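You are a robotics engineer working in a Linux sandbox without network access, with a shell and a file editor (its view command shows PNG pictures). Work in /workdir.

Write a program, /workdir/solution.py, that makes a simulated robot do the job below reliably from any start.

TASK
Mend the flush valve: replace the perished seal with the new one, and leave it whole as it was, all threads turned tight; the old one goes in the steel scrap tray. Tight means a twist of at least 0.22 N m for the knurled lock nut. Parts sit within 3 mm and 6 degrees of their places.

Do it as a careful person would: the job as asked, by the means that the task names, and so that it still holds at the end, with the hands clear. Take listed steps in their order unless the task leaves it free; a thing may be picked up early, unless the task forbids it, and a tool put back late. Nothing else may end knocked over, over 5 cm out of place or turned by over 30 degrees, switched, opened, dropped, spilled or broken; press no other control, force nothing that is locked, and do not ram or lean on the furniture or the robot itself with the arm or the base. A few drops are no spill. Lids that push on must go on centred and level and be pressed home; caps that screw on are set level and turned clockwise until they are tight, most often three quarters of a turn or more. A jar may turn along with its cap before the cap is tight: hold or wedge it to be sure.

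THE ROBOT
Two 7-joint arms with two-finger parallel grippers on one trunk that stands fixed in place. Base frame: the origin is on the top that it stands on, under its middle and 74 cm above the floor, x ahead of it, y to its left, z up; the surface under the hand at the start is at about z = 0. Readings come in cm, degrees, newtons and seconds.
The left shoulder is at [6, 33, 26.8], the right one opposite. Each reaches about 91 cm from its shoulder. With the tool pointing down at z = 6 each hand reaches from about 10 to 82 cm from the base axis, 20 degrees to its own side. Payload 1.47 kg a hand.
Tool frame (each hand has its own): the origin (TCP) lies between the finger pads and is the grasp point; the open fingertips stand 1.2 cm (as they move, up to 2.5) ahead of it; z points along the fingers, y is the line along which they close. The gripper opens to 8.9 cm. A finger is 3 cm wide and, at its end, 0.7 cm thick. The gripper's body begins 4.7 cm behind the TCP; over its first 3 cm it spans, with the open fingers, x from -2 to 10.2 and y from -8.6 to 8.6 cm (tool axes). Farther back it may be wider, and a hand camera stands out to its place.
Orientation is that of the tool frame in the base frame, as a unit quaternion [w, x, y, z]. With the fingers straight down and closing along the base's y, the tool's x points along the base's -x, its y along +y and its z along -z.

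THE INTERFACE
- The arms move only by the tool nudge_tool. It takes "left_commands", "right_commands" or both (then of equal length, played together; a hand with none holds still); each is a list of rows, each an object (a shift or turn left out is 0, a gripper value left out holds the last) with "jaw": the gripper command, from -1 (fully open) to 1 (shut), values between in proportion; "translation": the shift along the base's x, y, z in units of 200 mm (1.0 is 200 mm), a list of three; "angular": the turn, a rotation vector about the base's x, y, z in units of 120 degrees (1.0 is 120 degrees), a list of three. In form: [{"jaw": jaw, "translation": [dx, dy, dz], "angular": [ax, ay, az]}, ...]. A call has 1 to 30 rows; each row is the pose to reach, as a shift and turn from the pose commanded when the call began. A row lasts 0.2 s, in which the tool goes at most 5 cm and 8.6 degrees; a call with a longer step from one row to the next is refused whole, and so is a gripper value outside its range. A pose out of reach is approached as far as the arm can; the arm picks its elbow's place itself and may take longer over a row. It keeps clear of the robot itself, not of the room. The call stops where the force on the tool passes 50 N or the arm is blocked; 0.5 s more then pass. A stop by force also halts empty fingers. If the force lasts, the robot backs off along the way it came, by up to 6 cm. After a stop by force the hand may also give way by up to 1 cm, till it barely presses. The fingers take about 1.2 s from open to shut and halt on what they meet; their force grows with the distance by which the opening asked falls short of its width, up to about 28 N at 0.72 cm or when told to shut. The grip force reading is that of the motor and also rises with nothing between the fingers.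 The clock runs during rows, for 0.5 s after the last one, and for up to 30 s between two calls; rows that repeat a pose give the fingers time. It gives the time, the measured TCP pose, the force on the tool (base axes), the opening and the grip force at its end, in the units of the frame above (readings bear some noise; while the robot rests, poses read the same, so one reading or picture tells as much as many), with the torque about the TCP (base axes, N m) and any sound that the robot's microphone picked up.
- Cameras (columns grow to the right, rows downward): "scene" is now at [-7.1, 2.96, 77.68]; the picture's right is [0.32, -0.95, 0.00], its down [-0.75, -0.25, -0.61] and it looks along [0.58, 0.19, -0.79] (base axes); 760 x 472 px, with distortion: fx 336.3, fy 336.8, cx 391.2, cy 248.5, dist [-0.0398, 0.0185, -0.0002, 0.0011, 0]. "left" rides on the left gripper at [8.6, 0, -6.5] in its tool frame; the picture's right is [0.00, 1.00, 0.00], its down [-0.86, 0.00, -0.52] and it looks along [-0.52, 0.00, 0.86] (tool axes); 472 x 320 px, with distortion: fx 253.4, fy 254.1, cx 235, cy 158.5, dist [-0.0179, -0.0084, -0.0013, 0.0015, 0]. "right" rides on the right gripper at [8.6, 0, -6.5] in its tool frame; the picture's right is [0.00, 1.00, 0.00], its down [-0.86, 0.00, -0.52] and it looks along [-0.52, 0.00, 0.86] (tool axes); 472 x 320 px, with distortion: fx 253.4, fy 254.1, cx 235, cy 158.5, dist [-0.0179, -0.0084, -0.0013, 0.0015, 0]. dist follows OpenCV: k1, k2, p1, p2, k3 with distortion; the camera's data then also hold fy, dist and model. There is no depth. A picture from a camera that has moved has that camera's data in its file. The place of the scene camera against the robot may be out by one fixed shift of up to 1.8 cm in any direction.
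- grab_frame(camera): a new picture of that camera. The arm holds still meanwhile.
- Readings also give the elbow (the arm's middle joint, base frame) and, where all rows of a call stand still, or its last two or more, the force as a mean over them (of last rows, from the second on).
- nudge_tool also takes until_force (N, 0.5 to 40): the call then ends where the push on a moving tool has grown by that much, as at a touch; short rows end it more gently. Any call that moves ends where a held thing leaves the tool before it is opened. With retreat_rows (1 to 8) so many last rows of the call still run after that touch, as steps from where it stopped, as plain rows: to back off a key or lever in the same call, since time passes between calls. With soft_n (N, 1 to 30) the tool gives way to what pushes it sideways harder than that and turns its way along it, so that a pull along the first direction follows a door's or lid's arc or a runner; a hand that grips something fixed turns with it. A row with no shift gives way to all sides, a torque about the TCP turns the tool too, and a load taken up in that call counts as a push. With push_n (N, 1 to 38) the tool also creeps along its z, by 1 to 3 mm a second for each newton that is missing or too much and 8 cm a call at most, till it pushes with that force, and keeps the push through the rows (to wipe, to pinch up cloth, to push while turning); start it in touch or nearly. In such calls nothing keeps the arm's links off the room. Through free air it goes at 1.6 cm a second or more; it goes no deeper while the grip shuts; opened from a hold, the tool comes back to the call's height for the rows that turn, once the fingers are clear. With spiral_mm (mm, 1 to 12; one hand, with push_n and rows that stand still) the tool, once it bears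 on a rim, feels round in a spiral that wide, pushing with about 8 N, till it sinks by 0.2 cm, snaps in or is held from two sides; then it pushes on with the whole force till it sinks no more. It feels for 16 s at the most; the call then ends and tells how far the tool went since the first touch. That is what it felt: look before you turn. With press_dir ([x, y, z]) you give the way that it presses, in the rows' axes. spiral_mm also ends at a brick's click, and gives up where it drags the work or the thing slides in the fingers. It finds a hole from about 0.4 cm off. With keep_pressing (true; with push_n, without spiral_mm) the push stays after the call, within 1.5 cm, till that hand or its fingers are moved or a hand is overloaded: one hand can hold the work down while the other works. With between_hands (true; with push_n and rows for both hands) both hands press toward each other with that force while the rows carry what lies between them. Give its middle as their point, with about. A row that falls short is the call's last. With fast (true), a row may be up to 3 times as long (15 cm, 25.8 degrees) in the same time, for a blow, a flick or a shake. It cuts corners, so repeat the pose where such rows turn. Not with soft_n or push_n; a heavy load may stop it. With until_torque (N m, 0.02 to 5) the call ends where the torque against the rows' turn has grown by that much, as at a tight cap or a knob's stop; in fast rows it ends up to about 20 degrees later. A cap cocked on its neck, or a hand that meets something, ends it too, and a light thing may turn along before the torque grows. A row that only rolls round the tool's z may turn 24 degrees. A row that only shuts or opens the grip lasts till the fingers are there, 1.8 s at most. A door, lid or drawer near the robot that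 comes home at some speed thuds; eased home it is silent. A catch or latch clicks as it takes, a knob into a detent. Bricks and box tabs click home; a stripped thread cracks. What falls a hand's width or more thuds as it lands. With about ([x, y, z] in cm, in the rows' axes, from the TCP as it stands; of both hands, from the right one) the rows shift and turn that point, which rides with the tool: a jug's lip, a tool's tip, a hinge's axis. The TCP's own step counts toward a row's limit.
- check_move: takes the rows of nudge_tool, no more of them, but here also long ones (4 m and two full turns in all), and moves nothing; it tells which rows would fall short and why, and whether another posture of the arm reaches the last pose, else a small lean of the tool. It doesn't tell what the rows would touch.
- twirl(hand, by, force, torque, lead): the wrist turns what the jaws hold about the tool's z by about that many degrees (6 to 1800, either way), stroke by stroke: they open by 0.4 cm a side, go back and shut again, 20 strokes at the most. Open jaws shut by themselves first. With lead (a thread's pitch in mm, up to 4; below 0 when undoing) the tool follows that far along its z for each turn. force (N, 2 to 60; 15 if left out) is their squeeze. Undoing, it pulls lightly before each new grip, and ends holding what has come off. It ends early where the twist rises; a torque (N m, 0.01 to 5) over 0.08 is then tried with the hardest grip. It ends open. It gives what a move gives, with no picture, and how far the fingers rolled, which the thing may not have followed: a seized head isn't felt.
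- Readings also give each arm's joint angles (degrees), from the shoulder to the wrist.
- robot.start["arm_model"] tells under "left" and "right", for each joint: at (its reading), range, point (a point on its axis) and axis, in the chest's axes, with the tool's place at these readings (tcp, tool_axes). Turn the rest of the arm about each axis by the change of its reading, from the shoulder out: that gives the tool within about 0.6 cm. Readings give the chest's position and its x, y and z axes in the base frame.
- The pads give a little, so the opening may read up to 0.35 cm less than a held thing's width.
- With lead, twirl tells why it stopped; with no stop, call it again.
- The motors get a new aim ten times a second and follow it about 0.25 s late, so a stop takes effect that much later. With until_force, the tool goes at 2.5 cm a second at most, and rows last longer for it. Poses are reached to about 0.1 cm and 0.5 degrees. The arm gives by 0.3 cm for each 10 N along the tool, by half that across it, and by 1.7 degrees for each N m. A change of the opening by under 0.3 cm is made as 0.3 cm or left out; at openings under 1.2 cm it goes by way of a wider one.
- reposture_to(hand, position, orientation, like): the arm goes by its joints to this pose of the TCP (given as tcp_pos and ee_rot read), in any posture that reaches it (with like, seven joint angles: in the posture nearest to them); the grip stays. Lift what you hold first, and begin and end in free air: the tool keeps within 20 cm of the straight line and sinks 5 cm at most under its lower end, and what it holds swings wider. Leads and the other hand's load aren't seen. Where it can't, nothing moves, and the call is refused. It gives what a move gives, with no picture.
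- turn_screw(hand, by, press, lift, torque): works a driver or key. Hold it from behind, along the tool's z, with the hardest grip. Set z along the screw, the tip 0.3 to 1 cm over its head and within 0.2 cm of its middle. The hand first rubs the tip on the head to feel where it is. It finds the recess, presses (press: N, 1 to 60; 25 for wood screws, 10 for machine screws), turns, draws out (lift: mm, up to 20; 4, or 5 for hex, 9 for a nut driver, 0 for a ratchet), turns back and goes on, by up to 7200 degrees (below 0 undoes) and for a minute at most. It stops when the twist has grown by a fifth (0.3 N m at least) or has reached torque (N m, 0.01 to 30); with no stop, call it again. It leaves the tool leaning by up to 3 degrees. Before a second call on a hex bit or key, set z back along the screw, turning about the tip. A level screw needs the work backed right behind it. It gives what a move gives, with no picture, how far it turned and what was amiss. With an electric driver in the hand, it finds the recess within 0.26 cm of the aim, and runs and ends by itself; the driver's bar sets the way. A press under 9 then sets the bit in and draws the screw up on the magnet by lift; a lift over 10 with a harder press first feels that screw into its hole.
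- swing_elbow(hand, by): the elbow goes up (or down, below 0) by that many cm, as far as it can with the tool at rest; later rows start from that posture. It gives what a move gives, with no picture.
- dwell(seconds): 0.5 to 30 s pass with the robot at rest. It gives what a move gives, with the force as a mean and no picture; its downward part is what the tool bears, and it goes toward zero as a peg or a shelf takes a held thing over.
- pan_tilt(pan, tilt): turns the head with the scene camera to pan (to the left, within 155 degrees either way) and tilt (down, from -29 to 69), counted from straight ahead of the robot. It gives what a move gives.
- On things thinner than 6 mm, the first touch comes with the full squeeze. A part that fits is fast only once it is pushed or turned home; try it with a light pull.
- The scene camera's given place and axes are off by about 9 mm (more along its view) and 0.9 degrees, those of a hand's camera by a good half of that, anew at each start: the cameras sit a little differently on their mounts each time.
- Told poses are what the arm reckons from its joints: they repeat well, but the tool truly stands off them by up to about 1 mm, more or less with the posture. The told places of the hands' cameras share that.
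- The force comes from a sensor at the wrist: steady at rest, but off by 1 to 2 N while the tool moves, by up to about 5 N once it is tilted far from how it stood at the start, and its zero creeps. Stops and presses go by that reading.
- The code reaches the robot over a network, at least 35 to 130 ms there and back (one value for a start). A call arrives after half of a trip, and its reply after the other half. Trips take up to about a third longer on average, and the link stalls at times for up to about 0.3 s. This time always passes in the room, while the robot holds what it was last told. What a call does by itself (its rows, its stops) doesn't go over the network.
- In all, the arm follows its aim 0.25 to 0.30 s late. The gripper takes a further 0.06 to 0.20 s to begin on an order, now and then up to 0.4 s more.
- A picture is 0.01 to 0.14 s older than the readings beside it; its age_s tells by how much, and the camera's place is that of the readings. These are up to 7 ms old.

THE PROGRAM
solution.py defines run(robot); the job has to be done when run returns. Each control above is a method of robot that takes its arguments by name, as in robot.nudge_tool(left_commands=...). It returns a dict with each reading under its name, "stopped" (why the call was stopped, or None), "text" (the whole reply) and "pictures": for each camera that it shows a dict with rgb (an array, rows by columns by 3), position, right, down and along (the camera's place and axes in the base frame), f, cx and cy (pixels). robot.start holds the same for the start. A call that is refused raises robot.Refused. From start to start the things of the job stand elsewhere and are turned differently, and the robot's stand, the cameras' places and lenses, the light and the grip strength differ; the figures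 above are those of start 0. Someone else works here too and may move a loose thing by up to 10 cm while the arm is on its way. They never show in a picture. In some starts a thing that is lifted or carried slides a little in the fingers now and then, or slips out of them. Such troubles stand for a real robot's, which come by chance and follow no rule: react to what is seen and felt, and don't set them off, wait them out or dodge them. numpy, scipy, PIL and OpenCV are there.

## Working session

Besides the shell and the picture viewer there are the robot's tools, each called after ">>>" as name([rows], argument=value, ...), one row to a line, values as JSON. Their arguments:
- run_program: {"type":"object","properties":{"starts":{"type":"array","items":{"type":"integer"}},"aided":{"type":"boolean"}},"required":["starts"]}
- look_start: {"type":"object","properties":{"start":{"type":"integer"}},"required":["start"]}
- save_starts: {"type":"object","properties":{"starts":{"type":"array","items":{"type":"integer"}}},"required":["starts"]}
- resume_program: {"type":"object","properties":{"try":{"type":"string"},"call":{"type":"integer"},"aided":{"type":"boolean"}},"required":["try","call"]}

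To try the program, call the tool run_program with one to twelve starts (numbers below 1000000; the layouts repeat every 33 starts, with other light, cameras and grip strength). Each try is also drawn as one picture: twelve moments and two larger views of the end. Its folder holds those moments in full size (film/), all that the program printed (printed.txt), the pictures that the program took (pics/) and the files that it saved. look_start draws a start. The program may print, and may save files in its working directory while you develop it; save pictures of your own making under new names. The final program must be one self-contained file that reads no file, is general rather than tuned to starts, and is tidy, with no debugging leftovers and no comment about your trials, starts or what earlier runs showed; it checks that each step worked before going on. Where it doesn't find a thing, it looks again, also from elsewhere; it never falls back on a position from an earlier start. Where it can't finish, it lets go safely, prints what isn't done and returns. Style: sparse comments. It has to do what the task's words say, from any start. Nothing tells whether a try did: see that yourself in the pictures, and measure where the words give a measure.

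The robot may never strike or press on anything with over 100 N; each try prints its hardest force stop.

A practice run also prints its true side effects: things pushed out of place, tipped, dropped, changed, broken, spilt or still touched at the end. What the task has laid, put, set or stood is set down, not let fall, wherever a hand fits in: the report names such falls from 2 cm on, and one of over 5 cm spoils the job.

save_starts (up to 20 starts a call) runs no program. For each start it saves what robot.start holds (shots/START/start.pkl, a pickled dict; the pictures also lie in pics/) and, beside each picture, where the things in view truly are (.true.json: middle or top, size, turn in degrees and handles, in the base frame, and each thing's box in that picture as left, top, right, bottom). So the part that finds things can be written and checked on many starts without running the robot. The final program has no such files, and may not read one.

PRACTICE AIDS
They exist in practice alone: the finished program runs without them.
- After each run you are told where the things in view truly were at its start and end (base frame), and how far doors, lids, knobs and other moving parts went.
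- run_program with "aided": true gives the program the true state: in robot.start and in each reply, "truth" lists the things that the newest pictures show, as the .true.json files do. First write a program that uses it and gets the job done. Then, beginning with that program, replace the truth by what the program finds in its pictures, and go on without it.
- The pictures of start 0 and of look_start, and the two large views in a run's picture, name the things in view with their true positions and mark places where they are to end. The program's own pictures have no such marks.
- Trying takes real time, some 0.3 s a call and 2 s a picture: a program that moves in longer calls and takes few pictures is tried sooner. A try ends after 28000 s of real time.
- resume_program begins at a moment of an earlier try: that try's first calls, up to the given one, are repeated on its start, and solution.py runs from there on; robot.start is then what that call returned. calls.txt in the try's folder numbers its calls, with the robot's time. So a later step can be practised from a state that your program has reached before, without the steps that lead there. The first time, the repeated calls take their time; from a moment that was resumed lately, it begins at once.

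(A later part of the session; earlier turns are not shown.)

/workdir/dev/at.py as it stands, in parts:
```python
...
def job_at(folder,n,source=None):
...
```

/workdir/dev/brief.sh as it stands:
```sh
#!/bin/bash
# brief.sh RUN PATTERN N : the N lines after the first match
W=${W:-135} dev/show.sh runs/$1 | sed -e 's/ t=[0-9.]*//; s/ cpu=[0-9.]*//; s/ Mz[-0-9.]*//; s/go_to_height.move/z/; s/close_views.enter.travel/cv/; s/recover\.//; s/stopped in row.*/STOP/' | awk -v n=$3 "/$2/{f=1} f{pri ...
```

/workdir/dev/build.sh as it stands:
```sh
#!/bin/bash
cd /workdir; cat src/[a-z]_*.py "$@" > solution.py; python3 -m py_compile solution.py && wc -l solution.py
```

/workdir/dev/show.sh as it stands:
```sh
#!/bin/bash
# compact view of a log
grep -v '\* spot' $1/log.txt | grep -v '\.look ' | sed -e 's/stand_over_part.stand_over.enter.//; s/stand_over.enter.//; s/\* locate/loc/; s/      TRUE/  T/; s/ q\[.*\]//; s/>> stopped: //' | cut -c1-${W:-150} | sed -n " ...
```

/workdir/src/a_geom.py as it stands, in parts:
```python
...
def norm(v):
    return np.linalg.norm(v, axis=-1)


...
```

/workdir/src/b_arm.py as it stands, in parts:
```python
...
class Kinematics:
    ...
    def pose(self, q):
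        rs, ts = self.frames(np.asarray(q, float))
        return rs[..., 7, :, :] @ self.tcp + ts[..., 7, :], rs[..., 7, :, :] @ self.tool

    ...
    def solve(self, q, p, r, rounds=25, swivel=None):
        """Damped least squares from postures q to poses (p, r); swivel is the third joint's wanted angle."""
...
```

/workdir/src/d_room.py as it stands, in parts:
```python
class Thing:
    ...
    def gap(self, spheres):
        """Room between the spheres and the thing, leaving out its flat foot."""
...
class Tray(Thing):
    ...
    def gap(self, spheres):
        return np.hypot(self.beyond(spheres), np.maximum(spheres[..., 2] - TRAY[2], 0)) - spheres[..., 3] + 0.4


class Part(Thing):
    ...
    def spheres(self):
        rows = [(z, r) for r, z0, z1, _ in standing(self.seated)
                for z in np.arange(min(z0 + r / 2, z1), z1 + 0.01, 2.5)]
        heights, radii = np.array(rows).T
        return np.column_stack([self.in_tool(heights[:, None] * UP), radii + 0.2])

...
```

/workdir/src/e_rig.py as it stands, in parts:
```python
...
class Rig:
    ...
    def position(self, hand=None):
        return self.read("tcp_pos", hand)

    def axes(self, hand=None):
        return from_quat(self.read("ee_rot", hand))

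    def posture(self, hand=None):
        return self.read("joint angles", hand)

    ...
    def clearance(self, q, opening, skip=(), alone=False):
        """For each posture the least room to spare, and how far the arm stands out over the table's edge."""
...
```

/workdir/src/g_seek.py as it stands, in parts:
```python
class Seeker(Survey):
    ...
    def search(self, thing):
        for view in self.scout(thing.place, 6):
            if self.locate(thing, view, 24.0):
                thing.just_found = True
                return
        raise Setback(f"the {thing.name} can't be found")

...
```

View /tmp/tiles.png

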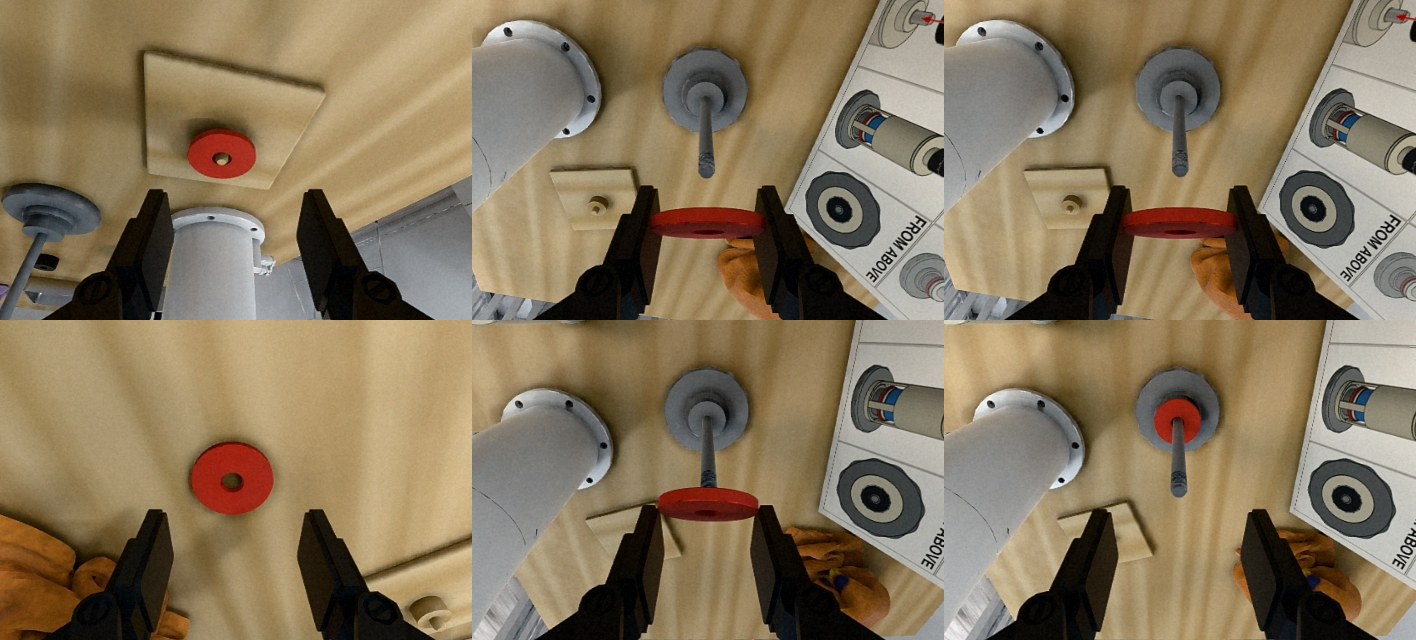

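```bash
cd /workdir && python3 - <<'E'
import cv2,numpy as np,glob,json
def red(f):
    a=cv2.imread(f).astype(int); b,g,r=a[...,0],a[...,1],a[...,2]
    m=(r>2.2*g)&(r>50); m[:150]=0; m[:,:170]=0; m[:,300:]=0
    n,l,st,c=cv2.connectedComponentsWithStats(m.astype(np.uint8))
    if n<2: return None
    k=1+st[1:,4].argmax(); return st[k].tolist() if st[k,2]>80 else None
for d in ('037_start53','038_start53','038_start58','037_start54','037_start52'):
    for f in sorted(glob.glob(f'runs/{d}/pics/*_right.png')):
        r=red(f)
        if r: print(d,f.split('/')[-1],r)
E
```

```text
037_start53 220_right.png [179, 207, 113, 32, 2981]
037_start53 252_right.png [179, 208, 112, 30, 2968]
037_start53 291_right.png [190, 150, 83, 45, 2826]
037_start53 301_right.png [185, 167, 102, 34, 2822]
038_start53 219_right.png [183, 201, 104, 24, 1977]
038_start58 225_right.png [186, 232, 112, 17, 1553]
037_start54 230_right.png [185, 204, 101, 23, 1769]
037_start52 232_right.png [194, 213, 98, 17, 1319]
```

```bash
cd /workdir && awk 'length>120{print FILENAME": "FNR}' src/*.py; dev/build.sh dev/log.py
```

```text
2155 solution.py
```

>>> run_program(starts=[68,69,70,71,72,73,74,75,76,77,78,79], aided=true)

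```text
start 68: the program ran to its end; ended at 443 s after 255 calls; force stops 0; side effects: none; picture: runs/039_start68/film.png
truly, at the start (base frame, cm): flush valve base middle [49.4, 26.4, 8.1], turned 158.0 degrees; new seal middle [29.4, 18.7, 2.3], turned -168.0 degrees; overflow tube middle [49.4, 26.4, 8.2], turned 158.0 degrees; valve float middle [49.4, 26.4, 6.0], turned 158.0 degrees; valve housing middle [49.4, 26.4, 7.8], turned 158.0 degrees; knurled lock nut middle [49.4, 26.4, 15.2], turned 158.0 degrees; perished seal middle [49.4, 26.4, 3.5], turned 158.0 degrees; scrap top [77.5, 11.9, 0.4], turned 166.0 degrees; valve leaflet middle [50.7, -15.1, 13.3], turned 164.0 degrees; seal board middle [29.4, 18.7, 1.4], turned -168.0 degrees; small t-shirt middle [13.9, -12.8, 3.2], its own corners (two of the hem, then the upper outer ends) [[13.5, -4.9, 0.1], [14.3, -12.1, 0.1], [4.1, -17.7, 0.1], [21.6, -7.3, 0.1]], the middle of its top edge [11.7, -21.2, 0.5], 21% lying open
truly, at the end (base frame, cm): flush valve base middle [48.9, 26.5, 8.1], turned 163.0 degrees; new seal middle [48.9, 26.5, 3.5], turned -90.0 degrees; valve float middle [48.9, 26.5, 6.0], turned 163.0 degrees; valve housing middle [48.9, 26.6, 7.8], turned 163.0 degrees; knurled lock nut middle [48.9, 26.5, 15.2], turned -92.0 degrees; perished seal middle [77.6, 11.7, 0.7], turned -110.0 degrees; scrap top [77.5, 11.9, 0.4], turned 166.0 degrees; valve leaflet middle [50.7, -15.1, 13.3], turned 164.0 degrees; seal board middle [29.4, 18.7, 1.4], turned -168.0 degrees; candle middle [40.0, -59.0, 29.8], turned -180.0 degrees; steel scrap tray middle [77.5, 11.9, 1.4], turned 166.0 degrees
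The seal is replaced and the lock nut is tight.
calls 255 sim 442.9 real 1040

start 69: the program ran to its end; ended at 572 s after 395 calls; force stops 0; side effects: none; picture: runs/039_start69/film.png
truly, at the start (base frame, cm): flush valve base middle [10.7, 15.7, 8.1], turned 91.0 degrees; valve housing middle [10.7, 15.7, 7.8], turned 91.0 degrees; knurled lock nut middle [10.7, 15.7, 15.2], turned 91.0 degrees; scrap top [28.0, -15.3, 0.4], turned 109.0 degrees; steel scrap tray middle [28.0, -15.3, 1.4], turned 109.0 degrees
truly, at the end (base frame, cm): flush valve base middle [10.6, 16.4, 8.1], turned 98.0 degrees; new seal middle [10.7, 16.4, 3.5], turned -36.0 degrees; valve housing middle [10.6, 16.4, 7.8], turned 99.0 degrees; knurled lock nut middle [10.6, 16.4, 15.2], turned 169.0 degrees; perished seal middle [28.3, -15.0, 0.7], turned -146.0 degrees; scrap top [28.0, -15.3, 0.4], turned 109.0 degrees; valve leaflet middle [-17.7, 21.9, 13.3], turned 84.0 degrees; purple towel middle [-10.8, -22.3, 1.8], its own corners [[-8.6, -29.0, 0.3], [-1.6, -14.3, 0.3], [-22.6, -12.5, 0.3], [-10.6, -27.7, 4.8]], 32% lying open; seal board middle [21.2, 44.0, 1.4], turned 65.0 degrees; radiator bleed key middle [-42.6, -24.5, 0.0], turned to -0.0 degrees (shut 0.0, open 90.0)
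truly, parts that move: radiator bleed key turns from 0 (shut) to 90 (open) degrees: -0 at the start, -0 to -0 on the way, -0 at the end
The seal is replaced and the lock nut is tight.
calls 395 sim 572.3 real 1509

start 70: the program ran to its end; ended at 533 s after 355 calls; force stops 0; side effects: none; picture: runs/039_start70/film.png
truly, at the start (base frame, cm): flush valve base middle [8.0, -17.1, 8.1], turned -130.0 degrees; valve housing middle [8.0, -17.1, 7.8], turned -130.0 degrees; knurled lock nut middle [8.0, -17.1, 15.2], turned -130.0 degrees; scrap top [10.9, 10.9, 0.4], turned -90.0 degrees; valve leaflet middle [45.2, -19.1, 13.3], turned -81.0 degrees; small t-shirt middle [42.8, -56.1, 3.2], its own corners (two of the hem, then the upper outer ends) [[34.9, -56.5, 0.1], [42.1, -55.7, 0.1], [47.7, -65.9, 0.1], [37.3, -48.4, 0.1]], the middle of its top edge [51.2, -58.3, 0.5], 21% lying open; purple towel middle [40.8, 22.3, 1.8], its own corners [[38.6, 29.0, 0.3], [31.6, 14.3, 0.3], [52.6, 12.5, 0.3], [40.6, 27.7, 4.8]], 32% lying open
truly, at the end (base frame, cm): flush valve base middle [8.1, -17.7, 8.1], turned -131.0 degrees; new seal middle [8.1, -17.7, 3.5], turned -34.0 degrees; valve housing middle [8.1, -17.7, 7.8], turned -131.0 degrees; knurled lock nut middle [8.1, -17.7, 15.2], turned -82.0 degrees; perished seal middle [11.1, 10.9, 0.7], turned 175.0 degrees; scrap top [10.9, 10.9, 0.4], turned -90.0 degrees; purple towel middle [40.8, 22.3, 1.8], its own corners [[38.6, 29.0, 0.3], [31.6, 14.3, 0.3], [52.6, 12.5, 0.3], [40.6, 27.7, 4.8]], 32% lying open; steel scrap tray middle [10.9, 10.9, 1.4], turned -90.0 degrees; valve leaflet middle [45.2, -19.1, 13.3], turned -81.0 degrees
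The seal is replaced and the lock nut is tight.
calls 355 sim 533.3 real 1299

start 71: the program ran to its end; ended at 630 s after 394 calls; force stops 0; side effects: none; picture: runs/039_start71/film.png
truly, at the start (base frame, cm): flush valve base middle [51.1, 23.5, 8.1], turned 127.0 degrees; new seal middle [20.8, 23.1, 2.3], turned -172.0 degrees; overflow tube middle [51.1, 23.5, 8.2], turned 127.0 degrees; valve float middle [51.1, 23.5, 6.0], turned 127.0 degrees; valve housing middle [51.1, 23.5, 7.8], turned 127.0 degrees; knurled lock nut middle [51.1, 23.5, 15.2], turned 127.0 degrees; perished seal middle [51.1, 23.5, 3.5], turned 127.0 degrees; scrap top [83.4, 28.2, 0.4], turned -168.0 degrees; valve leaflet middle [57.6, -17.8, 13.3], turned 169.0 degrees; seal board middle [20.8, 23.1, 1.4], turned -172.0 degrees; small t-shirt middle [13.9, -12.8, 3.2], its own corners (two of the hem, then the upper outer ends) [[13.5, -4.9, 0.1], [14.3, -12.1, 0.1], [4.1, -17.7, 0.1], [21.6, -7.3, 0.1]], the middle of its top edge [11.7, -21.2, 0.5], 21% lying open
truly, at the end (base frame, cm): flush valve base middle [50.6, 23.0, 8.1], turned 131.0 degrees; new seal middle [50.5, 22.9, 3.5], turned 178.0 degrees; valve float middle [50.6, 23.1, 6.0], turned -54.0 degrees; valve housing middle [50.6, 23.0, 7.8], turned 122.0 degrees; knurled lock nut middle [50.6, 23.0, 15.2], turned -103.0 degrees; perished seal middle [83.6, 28.1, 0.7], turned 160.0 degrees; scrap top [83.4, 28.2, 0.4], turned -168.0 degrees; valve leaflet middle [57.6, -17.8, 13.3], turned 169.0 degrees; candle middle [40.0, -59.0, 29.8], turned 180.0 degrees; seal board middle [20.8, 23.1, 1.4], turned -172.0 degrees; steel scrap tray middle [83.4, 28.2, 1.4], turned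 -168.0 degrees
Trying again: the overflow tube doesn't go over the rod
Trying again: the overflow tube slipped out of the fingers
The seal is replaced and the lock nut is tight.
calls 394 sim 629.8 real 1534

start 72: the program ran to its end; ended at 435 s after 252 calls; force stops 0; side effects: none; picture: runs/039_start72/film.png
truly, at the start (base frame, cm): flush valve base middle [46.0, 11.9, 8.1], turned 113.0 degrees; new seal middle [26.3, 21.1, 2.3], turned 153.0 degrees; overflow tube middle [46.0, 11.9, 8.2], turned 113.0 degrees; valve float middle [46.0, 11.9, 6.0], turned 113.0 degrees; valve housing middle [46.0, 11.9, 7.8], turned 113.0 degrees; knurled lock nut middle [46.0, 11.9, 15.2], turned 113.0 degrees; perished seal middle [46.0, 11.9, 3.5], turned 113.0 degrees; scrap top [78.3, 7.4, 0.4], turned -170.0 degrees; valve leaflet middle [55.5, -14.6, 13.3], turned -173.0 degrees; small t-shirt middle [13.9, -12.8, 3.2], its own corners (two of the hem, then the upper outer ends) [[13.5, -4.9, 0.1], [14.3, -12.1, 0.1], [4.1, -17.7, 0.1], [21.6, -7.3, 0.1]], the middle of its top edge [11.7, -21.2, 0.5], 21% lying open; seal board middle [26.3, 21.1, 1.4], turned 153.0 degrees
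truly, at the end (base frame, cm): flush valve base middle [45.6, 11.8, 8.1], turned 115.0 degrees; new seal middle [45.5, 11.9, 3.5], turned 4.0 degrees; overflow tube middle [45.5, 11.9, 8.2], turned 109.0 degrees; valve housing middle [45.6, 11.8, 7.8], turned 115.0 degrees; knurled lock nut middle [45.6, 11.8, 15.2], turned -123.0 degrees; perished seal middle [78.2, 8.0, 0.7], turned 114.0 degrees; scrap top [78.3, 7.4, 0.4], turned -170.0 degrees; valve leaflet middle [55.5, -14.6, 13.3], turned -173.0 degrees; seal board middle [26.3, 21.1, 1.4], turned 153.0 degrees; steel scrap tray middle [78.3, 7.4, 1.4], turned -170.0 degrees
The seal is replaced and the lock nut is tight.
calls 252 sim 435.4 real 988

start 73: the program ran to its end; ended at 993 s after 764 calls; force stops 0; side effects: none; picture: runs/039_start73/film.png
truly, at the start (base frame, cm): flush valve base middle [3.0, -19.4, 8.1], turned -99.0 degrees; valve housing middle [3.0, -19.4, 7.8], turned -99.0 degrees; knurled lock nut middle [3.0, -19.4, 15.2], turned -99.0 degrees; scrap top [17.6, 6.4, 0.4], turned -76.0 degrees; small t-shirt middle [37.8, -61.1, 3.2], its own corners (two of the hem, then the upper outer ends) [[29.9, -61.5, 0.1], [37.1, -60.7, 0.1], [42.7, -70.9, 0.1], [32.3, -53.4, 0.1]], the middle of its top edge [46.2, -63.3, 0.5], 21% lying open; valve leaflet middle [39.7, -27.4, 13.3], turned -93.0 degrees; steel scrap tray middle [17.6, 6.4, 1.4], turned -76.0 degrees; purple towel middle [35.8, 17.2, 1.8], its own corners [[33.6, 24.0, 0.3], [26.6, 9.3, 0.3], [47.6, 7.5, 0.3], [35.6, 22.7, 4.8]], 32% lying open; seal board middle [9.2, -52.4, 1.4], turned -112.0 degrees
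truly, at the end (base frame, cm): flush valve base middle [2.6, -20.8, 8.1], turned -101.0 degrees; overflow tube middle [2.6, -20.8, 8.2], turned -100.0 degrees; valve float middle [2.6, -20.9, 6.0], turned -100.0 degrees; valve housing middle [2.5, -20.8, 7.8], turned -101.0 degrees; knurled lock nut middle [2.6, -20.8, 15.2], turned 8.0 degrees; perished seal middle [17.6, 6.3, 0.7], turned 129.0 degrees; scrap top [17.6, 6.5, 0.4], turned -76.0 degrees; purple towel middle [35.8, 17.2, 1.8], its own corners [[33.6, 24.0, 0.3], [26.6, 9.3, 0.3], [47.6, 7.5, 0.3], [35.6, 22.7, 4.8]], 32% lying open; steel scrap tray middle [17.6, 6.5, 1.4], turned -76.0 degrees; valve leaflet middle [39.7, -27.4, 13.3], turned -93.0 degrees; seal board middle [9.2, -52.4, 1.4], turned -112.0 degrees
The seal is replaced and the lock nut is tight.
calls 764 sim 993.1 real 2294

start 74: the program ran to its end; ended at 438 s after 267 calls; force stops 0; side effects: none; picture: runs/039_start74/film.png
truly, at the start (base frame, cm): flush valve base middle [39.5, 5.7, 8.1], turned 137.0 degrees; new seal middle [24.6, 28.1, 2.3], turned -166.0 degrees; overflow tube middle [39.5, 5.7, 8.2], turned 137.0 degrees; valve float middle [39.5, 5.7, 6.0], turned 137.0 degrees; valve housing middle [39.5, 5.7, 7.8], turned 137.0 degrees; knurled lock nut middle [39.5, 5.7, 15.2], turned 137.0 degrees; perished seal middle [39.5, 5.7, 3.5], turned 137.0 degrees; scrap top [82.5, 27.5, 0.4], turned -163.0 degrees; valve leaflet middle [57.6, -15.8, 13.3], turned 174.0 degrees; seal board middle [24.6, 28.1, 1.4], turned -166.0 degrees; small t-shirt middle [13.9, -12.8, 3.2], its own corners (two of the hem, then the upper outer ends) [[13.5, -4.9, 0.1], [14.3, -12.1, 0.1],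 [4.1, -17.7, 0.1], [21.6, -7.3, 0.1]], the middle of its top edge [11.7, -21.2, 0.5], 21% lying open
truly, at the end (base frame, cm): flush valve base middle [39.3, 5.7, 8.1], turned 122.0 degrees; new seal middle [39.3, 5.7, 3.5], turned -137.0 degrees; overflow tube middle [39.3, 5.7, 8.2], turned 119.0 degrees; valve float middle [39.3, 5.7, 6.0], turned 119.0 degrees; valve housing middle [39.3, 5.7, 7.8], turned 122.0 degrees; knurled lock nut middle [39.3, 5.7, 15.2], turned -142.0 degrees; perished seal middle [82.6, 27.6, 0.7], turned -160.0 degrees; scrap top [82.5, 27.5, 0.4], turned -163.0 degrees; valve leaflet middle [57.6, -15.8, 13.3], turned 174.0 degrees; seal board middle [24.6, 28.1, 1.4], turned -166.0 degrees; small t-shirt middle [13.9, -12.8, 3.2], its own corners (two of the hem, then the upper outer ends) [[13.5, -4.9, 0.1], [14.3, -12.1, 0.1], [4.1, -17.7, 0.1], [21.6, -7.3, 0.1]], the middle of its top edge [11.7, -21.2, 0.5], 21% lying open
The seal is replaced and the lock nut is tight.
calls 267 sim 438.3 real 1058

start 75: the program ran to its end; ended at 433 s after 261 calls; force stops 0; side effects: none; picture: runs/039_start75/film.png
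truly, at the start (base frame, cm): flush valve base middle [39.4, 12.9, 8.1], turned -164.0 degrees; new seal middle [27.0, 27.1, 2.3], turned 166.0 degrees; overflow tube middle [39.4, 12.9, 8.2], turned -164.0 degrees; valve float middle [39.4, 12.9, 6.0], turned -164.0 degrees; valve housing middle [39.4, 12.9, 7.8], turned -164.0 degrees; knurled lock nut middle [39.4, 12.9, 15.2], turned -164.0 degrees; perished seal middle [39.4, 12.9, 3.5], turned -164.0 degrees; scrap top [85.5, 27.5, 0.4], turned 170.0 degrees; valve leaflet middle [54.1, -18.3, 13.3], turned 173.0 degrees; seal board middle [27.0, 27.1, 1.4], turned 166.0 degrees
truly, at the end (base frame, cm): flush valve base middle [39.1, 12.9, 8.1], turned -161.0 degrees; new seal middle [39.2, 12.9, 3.5], turned -178.0 degrees; overflow tube middle [39.1, 12.9, 8.2], turned -149.0 degrees; valve float middle [39.1, 12.9, 6.0], turned -146.0 degrees; valve housing middle [39.2, 12.9, 7.8], turned -161.0 degrees; knurled lock nut middle [39.1, 12.9, 15.2], turned -156.0 degrees; valve leaflet middle [54.1, -18.3, 13.3], turned 173.0 degrees; seal board middle [27.0, 27.1, 1.4], turned 166.0 degrees; small t-shirt middle [13.9, -12.8, 3.2], its own corners (two of the hem, then the upper outer ends) [[13.5, -4.9, 0.1], [14.3, -12.1, 0.1], [4.1, -17.7, 0.1], [21.6, -7.3, 0.1]], the middle of its top edge [11.7, -21.2, 0.5], 21% lying open
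The seal is replaced and the lock nut is tight.
calls 261 sim 432.9 real 1013

start 76: the program ran to its end; ended at 470 s after 277 calls; force stops 0; side effects: none; picture: runs/039_start76/film.png
truly, at the start (base frame, cm): flush valve base middle [46.1, 6.4, 8.1], turned 122.0 degrees; new seal middle [26.1, 29.5, 2.3], turned -168.0 degrees; overflow tube middle [46.1, 6.4, 8.2], turned 122.0 degrees; valve float middle [46.1, 6.4, 6.0], turned 122.0 degrees; valve housing middle [46.1, 6.4, 7.8], turned 122.0 degrees; knurled lock nut middle [46.1, 6.4, 15.2], turned 122.0 degrees; perished seal middle [46.1, 6.4, 3.5], turned 122.0 degrees; scrap top [78.1, 31.9, 0.4], turned -179.0 degrees; valve leaflet middle [52.4, -17.4, 13.3], turned 172.0 degrees; seal board middle [26.1, 29.5, 1.4], turned -168.0 degrees; small t-shirt middle [13.9, -12.8, 3.2], its own corners (two of the hem, then the upper outer ends) [[13.5, -4.9, 0.1], [14.3, -12.1, 0.1], [4.1, -17.7, 0.1], [21.6, -7.3, 0.1]], the middle of its top edge [11.7, -21.2, 0.5], 21% lying open; steel scrap tray middle [78.1, 31.9, 1.4], turned -179.0 degrees
truly, at the end (base frame, cm): flush valve base middle [46.1, 6.6, 8.1], turned 125.0 degrees; new seal middle [46.2, 6.7, 3.5], turned -166.0 degrees; valve float middle [46.1, 6.6, 6.0], turned 125.0 degrees; valve housing middle [46.1, 6.7, 7.8], turned 127.0 degrees; knurled lock nut middle [46.1, 6.6, 15.2], turned -90.0 degrees; perished seal middle [78.2, 32.7, 0.7], turned -101.0 degrees; scrap top [78.1, 31.9, 0.4], turned -179.0 degrees; valve leaflet middle [52.4, -17.4, 13.3], turned 172.0 degrees; candle middle [40.0, -59.0, 29.8], turned 180.0 degrees; potted plant middle [25.0, -58.0, 38.5], turned 180.0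 degrees; seal board middle [26.1, 29.5, 1.4], turned -168.0 degrees
Trying again: the lock nut slipped out of the fingers
The seal is replaced and the lock nut is tight.
calls 277 sim 470.0 real 1111

start 77: the program ran to its end; ended at 483 s after 284 calls; force stops 0; side effects: none; picture: runs/039_start77/film.png
truly, at the start (base frame, cm): flush valve base middle [42.8, 11.7, 8.1], turned 127.0 degrees; new seal middle [23.9, 25.0, 2.3], turned 162.0 degrees; overflow tube middle [42.8, 11.7, 8.2], turned 127.0 degrees; valve float middle [42.8, 11.7, 6.0], turned 127.0 degrees; valve housing middle [42.8, 11.7, 7.8], turned 127.0 degrees; knurled lock nut middle [42.8, 11.7, 15.2], turned 127.0 degrees; perished seal middle [42.8, 11.7, 3.5], turned 127.0 degrees; scrap top [85.6, 13.3, 0.4], turned 157.0 degrees; valve leaflet middle [52.6, -14.1, 13.3], turned -177.0 degrees; seal board middle [23.9, 25.0, 1.4], turned 162.0 degrees; small t-shirt middle [13.9, -12.8, 3.2], its own corners (two of the hem, then the upper outer ends) [[13.5, -4.9, 0.1], [14.3, -12.1, 0.1], [4.1, -17.7, 0.1], [21.6, -7.3, 0.1]], the middle of its top edge [11.7, -21.2, 0.5], 21% lying open
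truly, at the end (base frame, cm): flush valve base middle [42.8, 12.1, 8.1], turned 131.0 degrees; new seal middle [42.7, 12.1, 3.5], turned 73.0 degrees; overflow tube middle [42.8, 12.2, 8.2], turned 131.0 degrees; valve float middle [42.8, 12.2, 6.0], turned 131.0 degrees; valve housing middle [42.9, 12.1, 7.8], turned 130.0 degrees; knurled lock nut middle [42.8, 12.1, 15.2], turned -121.0 degrees; perished seal middle [85.9, 13.2, 0.7], turned -77.0 degrees; scrap top [85.7, 13.3, 0.4], turned 157.0 degrees; candle middle [40.0, -59.0, 29.8], turned 180.0 degrees; potted plant middle [25.0, -58.0, 38.5], turned 180.0 degrees; valve leaflet middle [52.6, -14.1, 13.3], turned -177.0 degrees; seal board middle [23.9, 25.0, 1.4], turned 162.0 degrees
Trying again: the perished seal slipped out of the fingers
The seal is replaced and the lock nut is tight.
calls 284 sim 483.4 real 1132

start 78: the program ran to its end; ended at 476 s after 288 calls; force stops 0; side effects: none; picture: runs/039_start78/film.png
truly, at the start (base frame, cm): flush valve base middle [39.4, 22.9, 8.1], turned -142.0 degrees; new seal middle [22.4, 30.1, 2.3], turned 158.0 degrees; overflow tube middle [39.4, 22.9, 8.2], turned -142.0 degrees; valve float middle [39.4, 22.9, 6.0], turned -142.0 degrees; valve housing middle [39.4, 22.9, 7.8], turned -142.0 degrees; knurled lock nut middle [39.4, 22.9, 15.2], turned -142.0 degrees; perished seal middle [39.4, 22.9, 3.5], turned -142.0 degrees; scrap top [84.5, 10.1, 0.4], turned 179.0 degrees; valve leaflet middle [55.4, -17.0, 13.3], turned 163.0 degrees; seal board middle [22.4, 30.1, 1.4], turned 158.0 degrees; small t-shirt middle [13.9, -12.8, 3.2], its own corners (two of the hem, then the upper outer ends) [[13.5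, -4.9, 0.1], [14.3, -12.1, 0.1], [4.1, -17.7, 0.1], [21.6, -7.3, 0.1]], the middle of its top edge [11.7, -21.2, 0.5], 21% lying open
truly, at the end (base frame, cm): flush valve base middle [39.3, 22.5, 8.1], turned -137.0 degrees; new seal middle [39.3, 22.6, 3.5], turned -172.0 degrees; overflow tube middle [39.2, 22.5, 8.2], turned -137.0 degrees; valve housing middle [39.3, 22.5, 7.8], turned -140.0 degrees; knurled lock nut middle [39.3, 22.5, 15.2], turned -101.0 degrees; perished seal middle [84.3, 10.4, 0.7], turned -65.0 degrees; scrap top [84.5, 10.1, 0.4], turned 179.0 degrees; valve leaflet middle [55.4, -17.0, 13.3], turned 163.0 degrees; seal board middle [22.4, 30.1, 1.4], turned 158.0 degrees
The seal is replaced and the lock nut is tight.
calls 288 sim 476.0 real 1146

start 79: the program ran to its end; ended at 574 s after 385 calls; force stops 0; side effects: none; picture: runs/039_start79/film.png
truly, at the start (base frame, cm): flush valve base middle [22.9, -40.2, 8.1], turned -130.0 degrees; new seal middle [4.9, -50.1, 2.3], turned -114.0 degrees; overflow tube middle [22.9, -40.2, 8.2], turned -130.0 degrees; valve float middle [22.9, -40.2, 6.0], turned -130.0 degrees; valve housing middle [22.9, -40.2, 7.8], turned -130.0 degrees; knurled lock nut middle [22.9, -40.2, 15.2], turned -130.0 degrees; perished seal middle [22.9, -40.2, 3.5], turned -130.0 degrees; scrap top [13.4, 9.5, 0.4], turned -76.0 degrees; valve leaflet middle [42.9, -24.1, 13.3], turned -96.0 degrees; seal board middle [4.9, -50.1, 1.4], turned -114.0 degrees; purple towel middle [35.8, 17.3, 1.8], its own corners [[33.6, 24.0, 0.3], [26.6, 9.3, 0.3], [47.6, 7.5, 0.3], [35.6, 22.7, 4.8]], 32% lying open; small t-shirt middle [37.8, -61.1, 3.2], its own corners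 (two of the hem, then the upper outer ends) [[29.9, -61.5, 0.1], [37.1, -60.7, 0.1], [42.7, -70.9, 0.1], [32.3, -53.4, 0.1]], the middle of its top edge [46.2, -63.3, 0.5], 21% lying open
truly, at the end (base frame, cm): flush valve base middle [22.6, -40.6, 8.1], turned -123.0 degrees; overflow tube middle [22.6, -40.6, 8.2], turned -68.0 degrees; valve float middle [22.7, -40.6, 6.0], turned -78.0 degrees; valve housing middle [22.6, -40.7, 7.8], turned -65.0 degrees; knurled lock nut middle [22.6, -40.6, 15.2], turned -149.0 degrees; perished seal middle [13.3, 9.2, 0.7], turned -52.0 degrees; scrap top [13.4, 9.6, 0.4], turned -76.0 degrees; valve leaflet middle [42.9, -24.1, 13.3], turned -96.0 degrees; seal board middle [4.9, -50.1, 1.4], turned -114.0 degrees; small t-shirt middle [37.8, -61.1, 3.2], its own corners (two of the hem, then the upper outer ends) [[29.9, -61.5, 0.1], [37.1, -60.7, 0.1], [42.7, -70.9, 0.1], [32.3, -53.4, 0.1]], the middle of its top edge [46.2, -63.3, 0.5], 21% lying open; radiator bleed key middle [67.6, 19.5, 0.0], turned to -0.0 degrees (shut 0.0, open 90.0); purple towel middle [35.8, 17.3, 1.8], its own corners [[33.6, 24.0, 0.3], [26.6, 9.3, 0.3], [47.6, 7.5, 0.3], [35.6, 22.7, 4.8]], 32% lying open
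truly, parts that move: radiator bleed key turns from 0 (shut) to 90 (open) degrees: -0 at the start, -0 to -0 on the way, -0 at the end
The seal is replaced and the lock nut is tight.
calls 385 sim 573.9 real 1426
```

```bash
cd /workdir && for d in runs/039_start*; do echo -n "$d un $(grep -c 'unscrew.regrip.roll' $d/log.txt) on $(grep -c 'screw_on.regrip.roll' $d/log.txt) reach $(grep -c 'regrip.reach_nut.move' $d/log.txt) locF $(grep -c 'locate.*False' $d/log.txt) tray $(grep outline_in $d/log.txt | awk '{print $3}' | tr '\n' ' ') tw $(grep '\* tighten' $d/log.txt | awk '{print $3}' | tr '\n' ' ')"; echo; done; W=170 dev/brief.sh 039_start73 'measure_valve \(' 12;  grep -E "screw_on.(regrip.roll|long_stroke)" runs/039_start73/log.txt | awk '{for(i=1;i<=NF;i++) if($i ~ /^az/) printf "%s ", $i}' | cut -c1-900
```

```text
runs/039_start68 un 6 on 7 reach 0 locF 0 tray 0.9  tw 0.36 
runs/039_start69 un 18 on 13 reach 0 locF 0 tray 0.81  tw 0.36 
runs/039_start70 un 13 on 14 reach 0 locF 0 tray 0.9  tw 0.4 
runs/039_start71 un 6 on 7 reach 0 locF 0 tray 0.82  tw 0.39 
runs/039_start72 un 6 on 7 reach 0 locF 0 tray 0.98  tw 0.41 
runs/039_start73 un 14 on 51 reach 43 locF 0 tray 0.89  tw 0.36 
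runs/039_start74 un 6 on 7 reach 0 locF 0 tray 0.82  tw 0.41 
runs/039_start75 un 6 on 8 reach 0 locF 0 tray 0.81  tw 0.36 
runs/039_start76 un 6 on 7 reach 0 locF 0 tray 0.93  tw 0.4 
runs/039_start77 un 6 on 7 reach 0 locF 0 tray 0.95  tw 0.38 
runs/039_start78 un 8 on 8 reach 0 locF 0 tray 0.96  tw 0.36 
runs/039_start79 un 14 on 16 reach 0 locF 0 tray 0.93  tw 0.45 
    * measure_valve ([2.98, -19.42], [0.09, 0.08, -0.41, 0.31, 0.46, 0.31])
31 take.unscrew.reach_nut.travel R p[2.99 -19.43 21.59] az-120 F[0.0 0.1 -0.1] w8.88
    loc ('valve', np.True_, [2.99, -19.44])
33 take.unscrew.reach_nut.move R p[3.00 -19.40 19.57] az-120 F[0.0 0.1 0.1] w5.21
34 take.unscrew.reach_nut.lower.z R p[2.99 -19.37 17.17] az-120 F[-0.1 0.0 -0.1] w5.21
35 take.unscrew.reach_nut.roll R p[2.96 -19.41 17.15] az-170 F[-0.4 0.2 0.2] w4.68
36 take.unscrew.reach_nut.shut_on.grip R p[2.95 -19.39 17.08] az-170 F[-0.3 0.6 0.1] w3.28
37 take.unscrew.stroke.roll R p[2.99 -19.42 17.05] az-120 F[-0.2 -1.7 15.3] w3.28
  T base[3.0, -19.4, 8.0]/-99.0 nut[3.0, -19.4, 15.2]/-49.0 old[3.0, -19.4, 3.4]/-99.0
38 take.unscrew.long_stroke.stroke.roll R p[3.05 -19.43 17.08] az-48 F[2.6 1.1 9.4] w3.28
  T base[3.0, -19.4, 8.1]/-99.0 nut[3.0, -19.4, 15.2]/24.0 old[3.0, -19.4, 3.5]/-99.0
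39 take.unscrew.long_stroke.stroke.roll R p[3.08 -19.40 17.09] az-10 F[1.1 0.4 10.8] w3.28
az-132 az-160 az-10 az-82 az-150 az-20 az-92 az-160 az-20 az-92 az-160 az-20 az-92 az-119 az-19 az-91 az-159 az-150 az-92 az-160 az-80 az-119 az-90 az-102 az-120 az-30 az-50 az-30 az-102 az-110 az-30 az-50 az-29 az-102 az-110 az-80 az-102 az-110 az-80 az-102 az-110 az-80 az-102 az-110 az-90 az-60 az-30 az-60 az-30 az-50 az-30 az-50 az-30 az-50 az-30 az-50 az-30 az-50 az-30 az-50 az-30 az-50 az-30 az-50 az-30 az-50 az-30 az-50 az-30 az-50 az-30 az-50 az-30 az-50 az-30 az-50 az-30 az-50 az-30 az-50 az-30 az-50 az-30 az-50 az-30 az-50 az-30 az-50 az-30 az-50 az-30 az-50 az-20 az-50 az-30 az-50 az-30 az-50 az-30 az-50 az-30 az-50 az-30 az-50 az-30 az-50 az-30 az-50 az-30 az-50 az-30 az-50 az-30 az-36 az-36 
```

```bash
cd /workdir && python3 - <<'E'
import re
last=None; call=''
for l in open('runs/039_start73/log.txt'):
    if l[0].isdigit(): call=' '.join(l.split()[:1]+[w for w in l.split()[2:4] if not w.startswith('cpu')][:1])+' '+' '.join(re.findall(r'az-?\d+|F\[[^\]]*\]',l))
    m=re.search(r'base\[([-\d.]+), ([-\d.]+)',l)
    if m and 'TRUE' in l:
        p=(float(m[1]),float(m[2]))
        if last is None or abs(p[0]-last[0])+abs(p[1]-last[1])>0.25: print(p,call); last=p
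E
grep -n "screw_on" runs/039_start73/log.txt | sed -n 40,75p | sed -e 's/ t=[0-9.]*//; s/ Mz[-0-9.]*//; s/go_to_height.move/z/; s/screw_on.//' | cut -d: -f2 | cut -c1-150
```

```text
(3.0, -19.4) 
(3.2, -19.5) 139 take.unscrew.long_stroke.stroke.roll az-3 F[-1.8 -1.5 10.2]
(3.1, -19.8) 214 refit.thread_on.move az-120 F[1.6 1.5 -0.9]
(2.9, -19.7) 274 screw_on.thread_on.<genexpr>.lower.go_to_height.move az-60 F[0.1 -0.5 0.4]
(2.7, -19.9) 283 screw_on.long_stroke.stroke.roll az-150 F[4.2 -0.9 12.5]
(2.9, -20.0) 290 screw_on.regrip.roll az-20 F[0.0 0.2 0.6]
(2.8, -20.2) 316 screw_on.regrip.reach_nut.shut_on.grip az-20 F[0.2 1.2 1.8]
(2.7, -20.4) 398 screw_on.long_stroke.stroke.roll az-102 F[3.0 0.5 9.9]
(2.6, -20.6) 469 screw_on.long_stroke.stroke.roll az-50 F[2.3 1.4 9.6]
309 regrip.grip R p[2.91 -20.02 17.67] az-150 F[-0.1 -0.1 0.6] w5.25
310 regrip.z R p[2.98 -20.04 21.59] az-150 F[-0.2 0.3 0.3] w5.25
311 regrip.reach_nut.stand_over.enter.travel R p[2.69 -20.00 21.59] az-120 F[-0.1 0.1 0.7] w5.25 q[81 -82 14 167 14 96 24]
312 regrip.reach_nut.stand_over.locate.look right
313 regrip.reach_nut.move R p[2.70 -20.25 19.62] az-120 F[-0.1 -0.1 0.8] w5.25
314 regrip.reach_nut.lower.z R p[2.72 -20.22 17.65] az-120 F[-0.2 0.0 0.6] w5.25
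315 regrip.reach_nut.roll R p[2.73 -20.24 17.69] az-20 F[-0.2 0.2 0.5] w4.64
316 regrip.reach_nut.shut_on.grip R p[2.74 -20.24 17.75] az-20 F[0.2 1.2 1.8] w3.32
317 long_stroke.stroke.roll R p[2.73 -20.23 17.70] az-92 F[2.7 1.5 8.3] w3.32
318 long_stroke.stroke.roll R p[2.83 -20.24 17.60] az-160 F[3.8 0.8 11.7] w3.32
319 regrip.roll R p[2.87 -20.18 17.58] az-80 F[0.0 0.1 1.1] w4.72
320 regrip.follow_valve.locate.look right
321 regrip.move R p[2.75 -20.45 17.60] az-80 F[-0.1 0.0 0.6] w4.72
322 regrip.shut_on.grip R p[2.76 -20.44 17.61] az-80 F[0.7 0.2 1.2] w3.28
323 long_stroke.stroke.roll R p[2.77 -20.41 17.55] az-119 F[-0.3 -0.6 8.1] w3.28
324 regrip.roll R p[2.72 -20.48 17.53] az-90 F[0.0 0.0 0.6] w4.72
325 regrip.grip R p[2.72 -20.48 17.52] az-90 F[-0.2 0.0 0.7] w5.31
326 regrip.z R p[2.79 -20.45 21.64] az-90 F[-0.3 0.0 0.5] w5.31
327 regrip.reach_nut.stand_over.enter.travel R p[2.77 -20.29 21.56] az-120 F[-0.2 -0.1 0.7] w5.31 q[82 -84 13 167 13 96 26]
328 regrip.reach_nut.stand_over.locate.look right
329 regrip.reach_nut.move R p[2.74 -20.25 19.59] az-120 F[-0.2 0.0 0.6] w5.31
330 regrip.reach_nut.lower.z R p[2.75 -20.27 17.64] az-120 F[-0.2 0.1 0.9] w5.31
331 regrip.reach_nut.roll R p[2.72 -20.31 17.64] az-30 F[-0.1 0.3 0.5] w4.72
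332 regrip.reach_nut.shut_on.grip R p[2.73 -20.29 17.65] az-30 F[0.1 0.8 1.0] w3.28
333 long_stroke.stroke.roll R p[2.78 -20.26 17.62] az-102 F[3.4 1.2 10.0] w3.28
334 long_stroke.stroke.roll R p[2.85 -20.23 17.59] az-120 F[3.4 1.0 10.6] w3.28
335 regrip.roll R p[2.92 -20.23 17.57] az-30 F[-0.2 -0.1 0.8] w4.72
336 regrip.follow_valve.locate.look right
337 regrip.move R p[2.89 -20.43 17.59] az-30 F[-0.3 0.0 0.8] w4.72
338 regrip.shut_on.grip R p[2.90 -20.42 17.59] az-30 F[0.2 0.8 1.1] w3.28
339 long_stroke.stroke.roll R p[2.91 -20.40 17.55] az-50 F[-0.1 0.5 8.4] w3.28
340 regrip.roll R p[2.88 -20.37 17.49] az-30 F[-0.2 0.5 0.8] w4.68
341 regrip.grip R p[2.88 -20.38 17.49] az-30 F[-0.1 0.2 0.7] w5.27
342 regrip.z R p[2.86 -20.40 21.63] az-30 F[-0.2 0.0 0.6] w5.27
343 regrip.reach_nut.stand_over.enter.travel R p[2.75 -20.32 21.63] az-120 F[0.0 0.0 0.7] w5.27 q[82 -84 13 167 13 96 25]
344 regrip.reach_nut.stand_over.locate.look right
```

```bash
cd /workdir && cat > /tmp/o.py <<'E'
import sys; sys.path.insert(0,'dev')
from at import *
with contextlib.redirect_stdout(io.StringIO()): j,g=job_at('runs/039_start73',468)
np=g['np']; arm=j.arms[j.hand]; sg=g['sphere_gap']
print(j.posture(), j.position(), g['azimuth_of'](j.axes()), j.valve.place)
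for sign in (1,-1):
    q=j.posture()[None]; p,r=arm.pose(q)
    for k in range(0,16):
        q,ok=arm.solve(q,p,g['turn'](sign*10.0*k*g['UP'])@r,3)
        sp=arm.spheres(q,4.7); mv=sp[...,5:,:]
        D=np.linalg.norm(sp[0,17:,None,:3]-sp[0,None,:9,:3],axis=-1)-sp[0,17:,None,3]-sp[0,None,:9,3]
        i=np.unravel_index(D.argmin(),D.shape)
        print(sign*10*k+round(g['azimuth_of'](j.axes())),q[0].round(),ok[0],'self',D.min().round(1),(i[0]+17,i[1]),'mast',(sg(mv,g['MAST'])).round(1),'room',j.room.gap(mv[...,3:,:]).min().round(1),'all',j.clearance(q,4.7,[j.valve])[0].round(1))
E
python3 /tmp/o.py | sed 's/np.int64//g'
```

```text
[112.2 -86.4  -5.7 175.6  -5.6  90.9 -38.3] [  2.64 -20.57  17.35] -30.017856009877885 [  2.60841885 -20.54692132]
-30 [112. -86.  -6. 176.  -6.  91. -38.] True self 1.8 ((24), (4)) mast [11.9] room 1.3 all [0.3]
-20 [115. -87.  -8. 176.  -8.  91. -45.] True self 2.0 ((26), (4)) mast [13.4] room 0.0 all [-1.]
-10 [118. -87. -10. 175. -10.  92. -53.] True self 1.7 ((26), (4)) mast [13.1] room -1.2 all [-2.2]
0 [121. -88. -13. 175. -13.  92. -60.] True self 1.4 ((26), (4)) mast [12.8] room -2.3 all [-3.3]
10 [124. -88. -15. 175. -15.  93. -67.] True self 1.2 ((26), (4)) mast [12.6] room -3.1 all [-4.1]
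20 [127. -89. -17. 175. -17.  94. -74.] True self 1.1 ((26), (4)) mast [12.6] room -3.8 all [-4.8]
30 [130. -90. -19. 175. -19.  95. -81.] True self 1.1 ((26), (4)) mast [12.7] room -4.7 all [-5.7]
40 [133. -91. -21. 175. -21.  96. -89.] True self 1.2 ((26), (4)) mast [13.] room -5.6 all [-6.6]
50 [137. -92. -23. 174. -23.  97. -96.] True self 1.4 ((26), (4)) mast [13.5] room -6.2 all [-7.2]
60 [ 140.  -93.  -25.  174.  -25.   99. -103.] True self 1.6 ((26), (4)) mast [14.1] room -6.2 all [-7.2]
70 [ 143.  -95.  -26.  174.  -27.  100. -110.] True self 0.2 ((22), (4)) mast [14.1] room -6.2 all [-7.2]
80 [ 146.  -96.  -28.  173.  -29.  102. -117.] True self -1.4 ((22), (4)) mast [13.6] room -6.2 all [-7.2]
90 [ 149.  -98.  -30.  173.  -30.  104. -125.] True self -2.8 ((22), (4)) mast [13.3] room -6.2 all [-7.2]
100 [ 152.  -99.  -31.  173.  -32.  106. -132.] True self -3.8 ((22), (4)) mast [13.1] room -6.2 all [-7.2]
110 [ 155. -101.  -32.  172.  -33.  107. -139.] True self -4.1 ((22), (4)) mast [13.] room -6.2 all [-7.2]
120 [ 158. -103.  -33.  172.  -35.  109. -146.] True self -3.6 ((22), (4)) mast [13.1] room -6.2 all [-7.2]
-30 [112. -86.  -6. 176.  -6.  91. -38.] True self 1.8 ((24), (4)) mast [11.9] room 1.3 all [0.3]
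-40 [109. -86.  -3. 176.  -3.  91. -31.] True self 1.3 ((24), (4)) mast [10.6] room 2.6 all [0.5]
-50 [106. -86.  -1. 176.  -1.  90. -24.] True self 0.9 ((24), (4)) mast [9.6] room 4.0 all [0.1]
-60 [103. -86.   1. 176.   1.  91. -17.] True self 0.7 ((24), (4)) mast [8.9] room 5.5 all [-0.1]
-70 [100. -86.   4. 176.   4.  91. -10.] True self 0.6 ((24), (4)) mast [8.6] room 7.0 all [-0.2]
-80 [ 97. -87.   6. 176.   6.  91.  -2.] True self 0.7 ((24), (4)) mast [8.8] room 8.5 all [-0.1]
-90 [ 94. -87.   8. 176.   9.  91.   5.] True self 1.0 ((24), (4)) mast [9.4] room 10.1 all [0.2]
-100 [ 91. -87.  11. 175.  11.  92.  12.] True self 1.4 ((24), (5)) mast [10.3] room 11.7 all [0.6]
-110 [ 88. -88.  13. 175.  13.  93.  19.] True self 1.0 ((24), (5)) mast [11.4] room 13.3 all [0.2]
-120 [ 85. -89.  15. 175.  15.  93.  26.] True self 0.6 ((24), (5)) mast [12.8] room 15.0 all [-0.2]
-130 [ 82. -90.  17. 175.  18.  94.  34.] True self 0.4 ((24), (5)) mast [13.5] room 16.7 all [-0.4]
-140 [ 79. -91.  19. 175.  20.  95.  41.] True self 0.4 ((24), (5)) mast [13.1] room 18.4 all [-0.4]
-150 [ 76. -92.  21. 175.  22.  97.  48.] True self 0.5 ((24), (5)) mast [12.8] room 17.1 all [-0.3]
-160 [ 73. -93.  23. 174.  24.  98.  55.] True self 0.6 ((27), (5)) mast [12.6] room 15.4 all [-0.2]
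-170 [ 70. -94.  25. 174.  26.  99.  62.] True self -0.1 ((27), (5)) mast [12.6] room 13.8 all [-0.9]
-180 [ 67. -95.  27. 174.  27. 101.  70.] True self -0.8 ((27), (5)) mast [12.8] room 12.2 all [-1.6]
```

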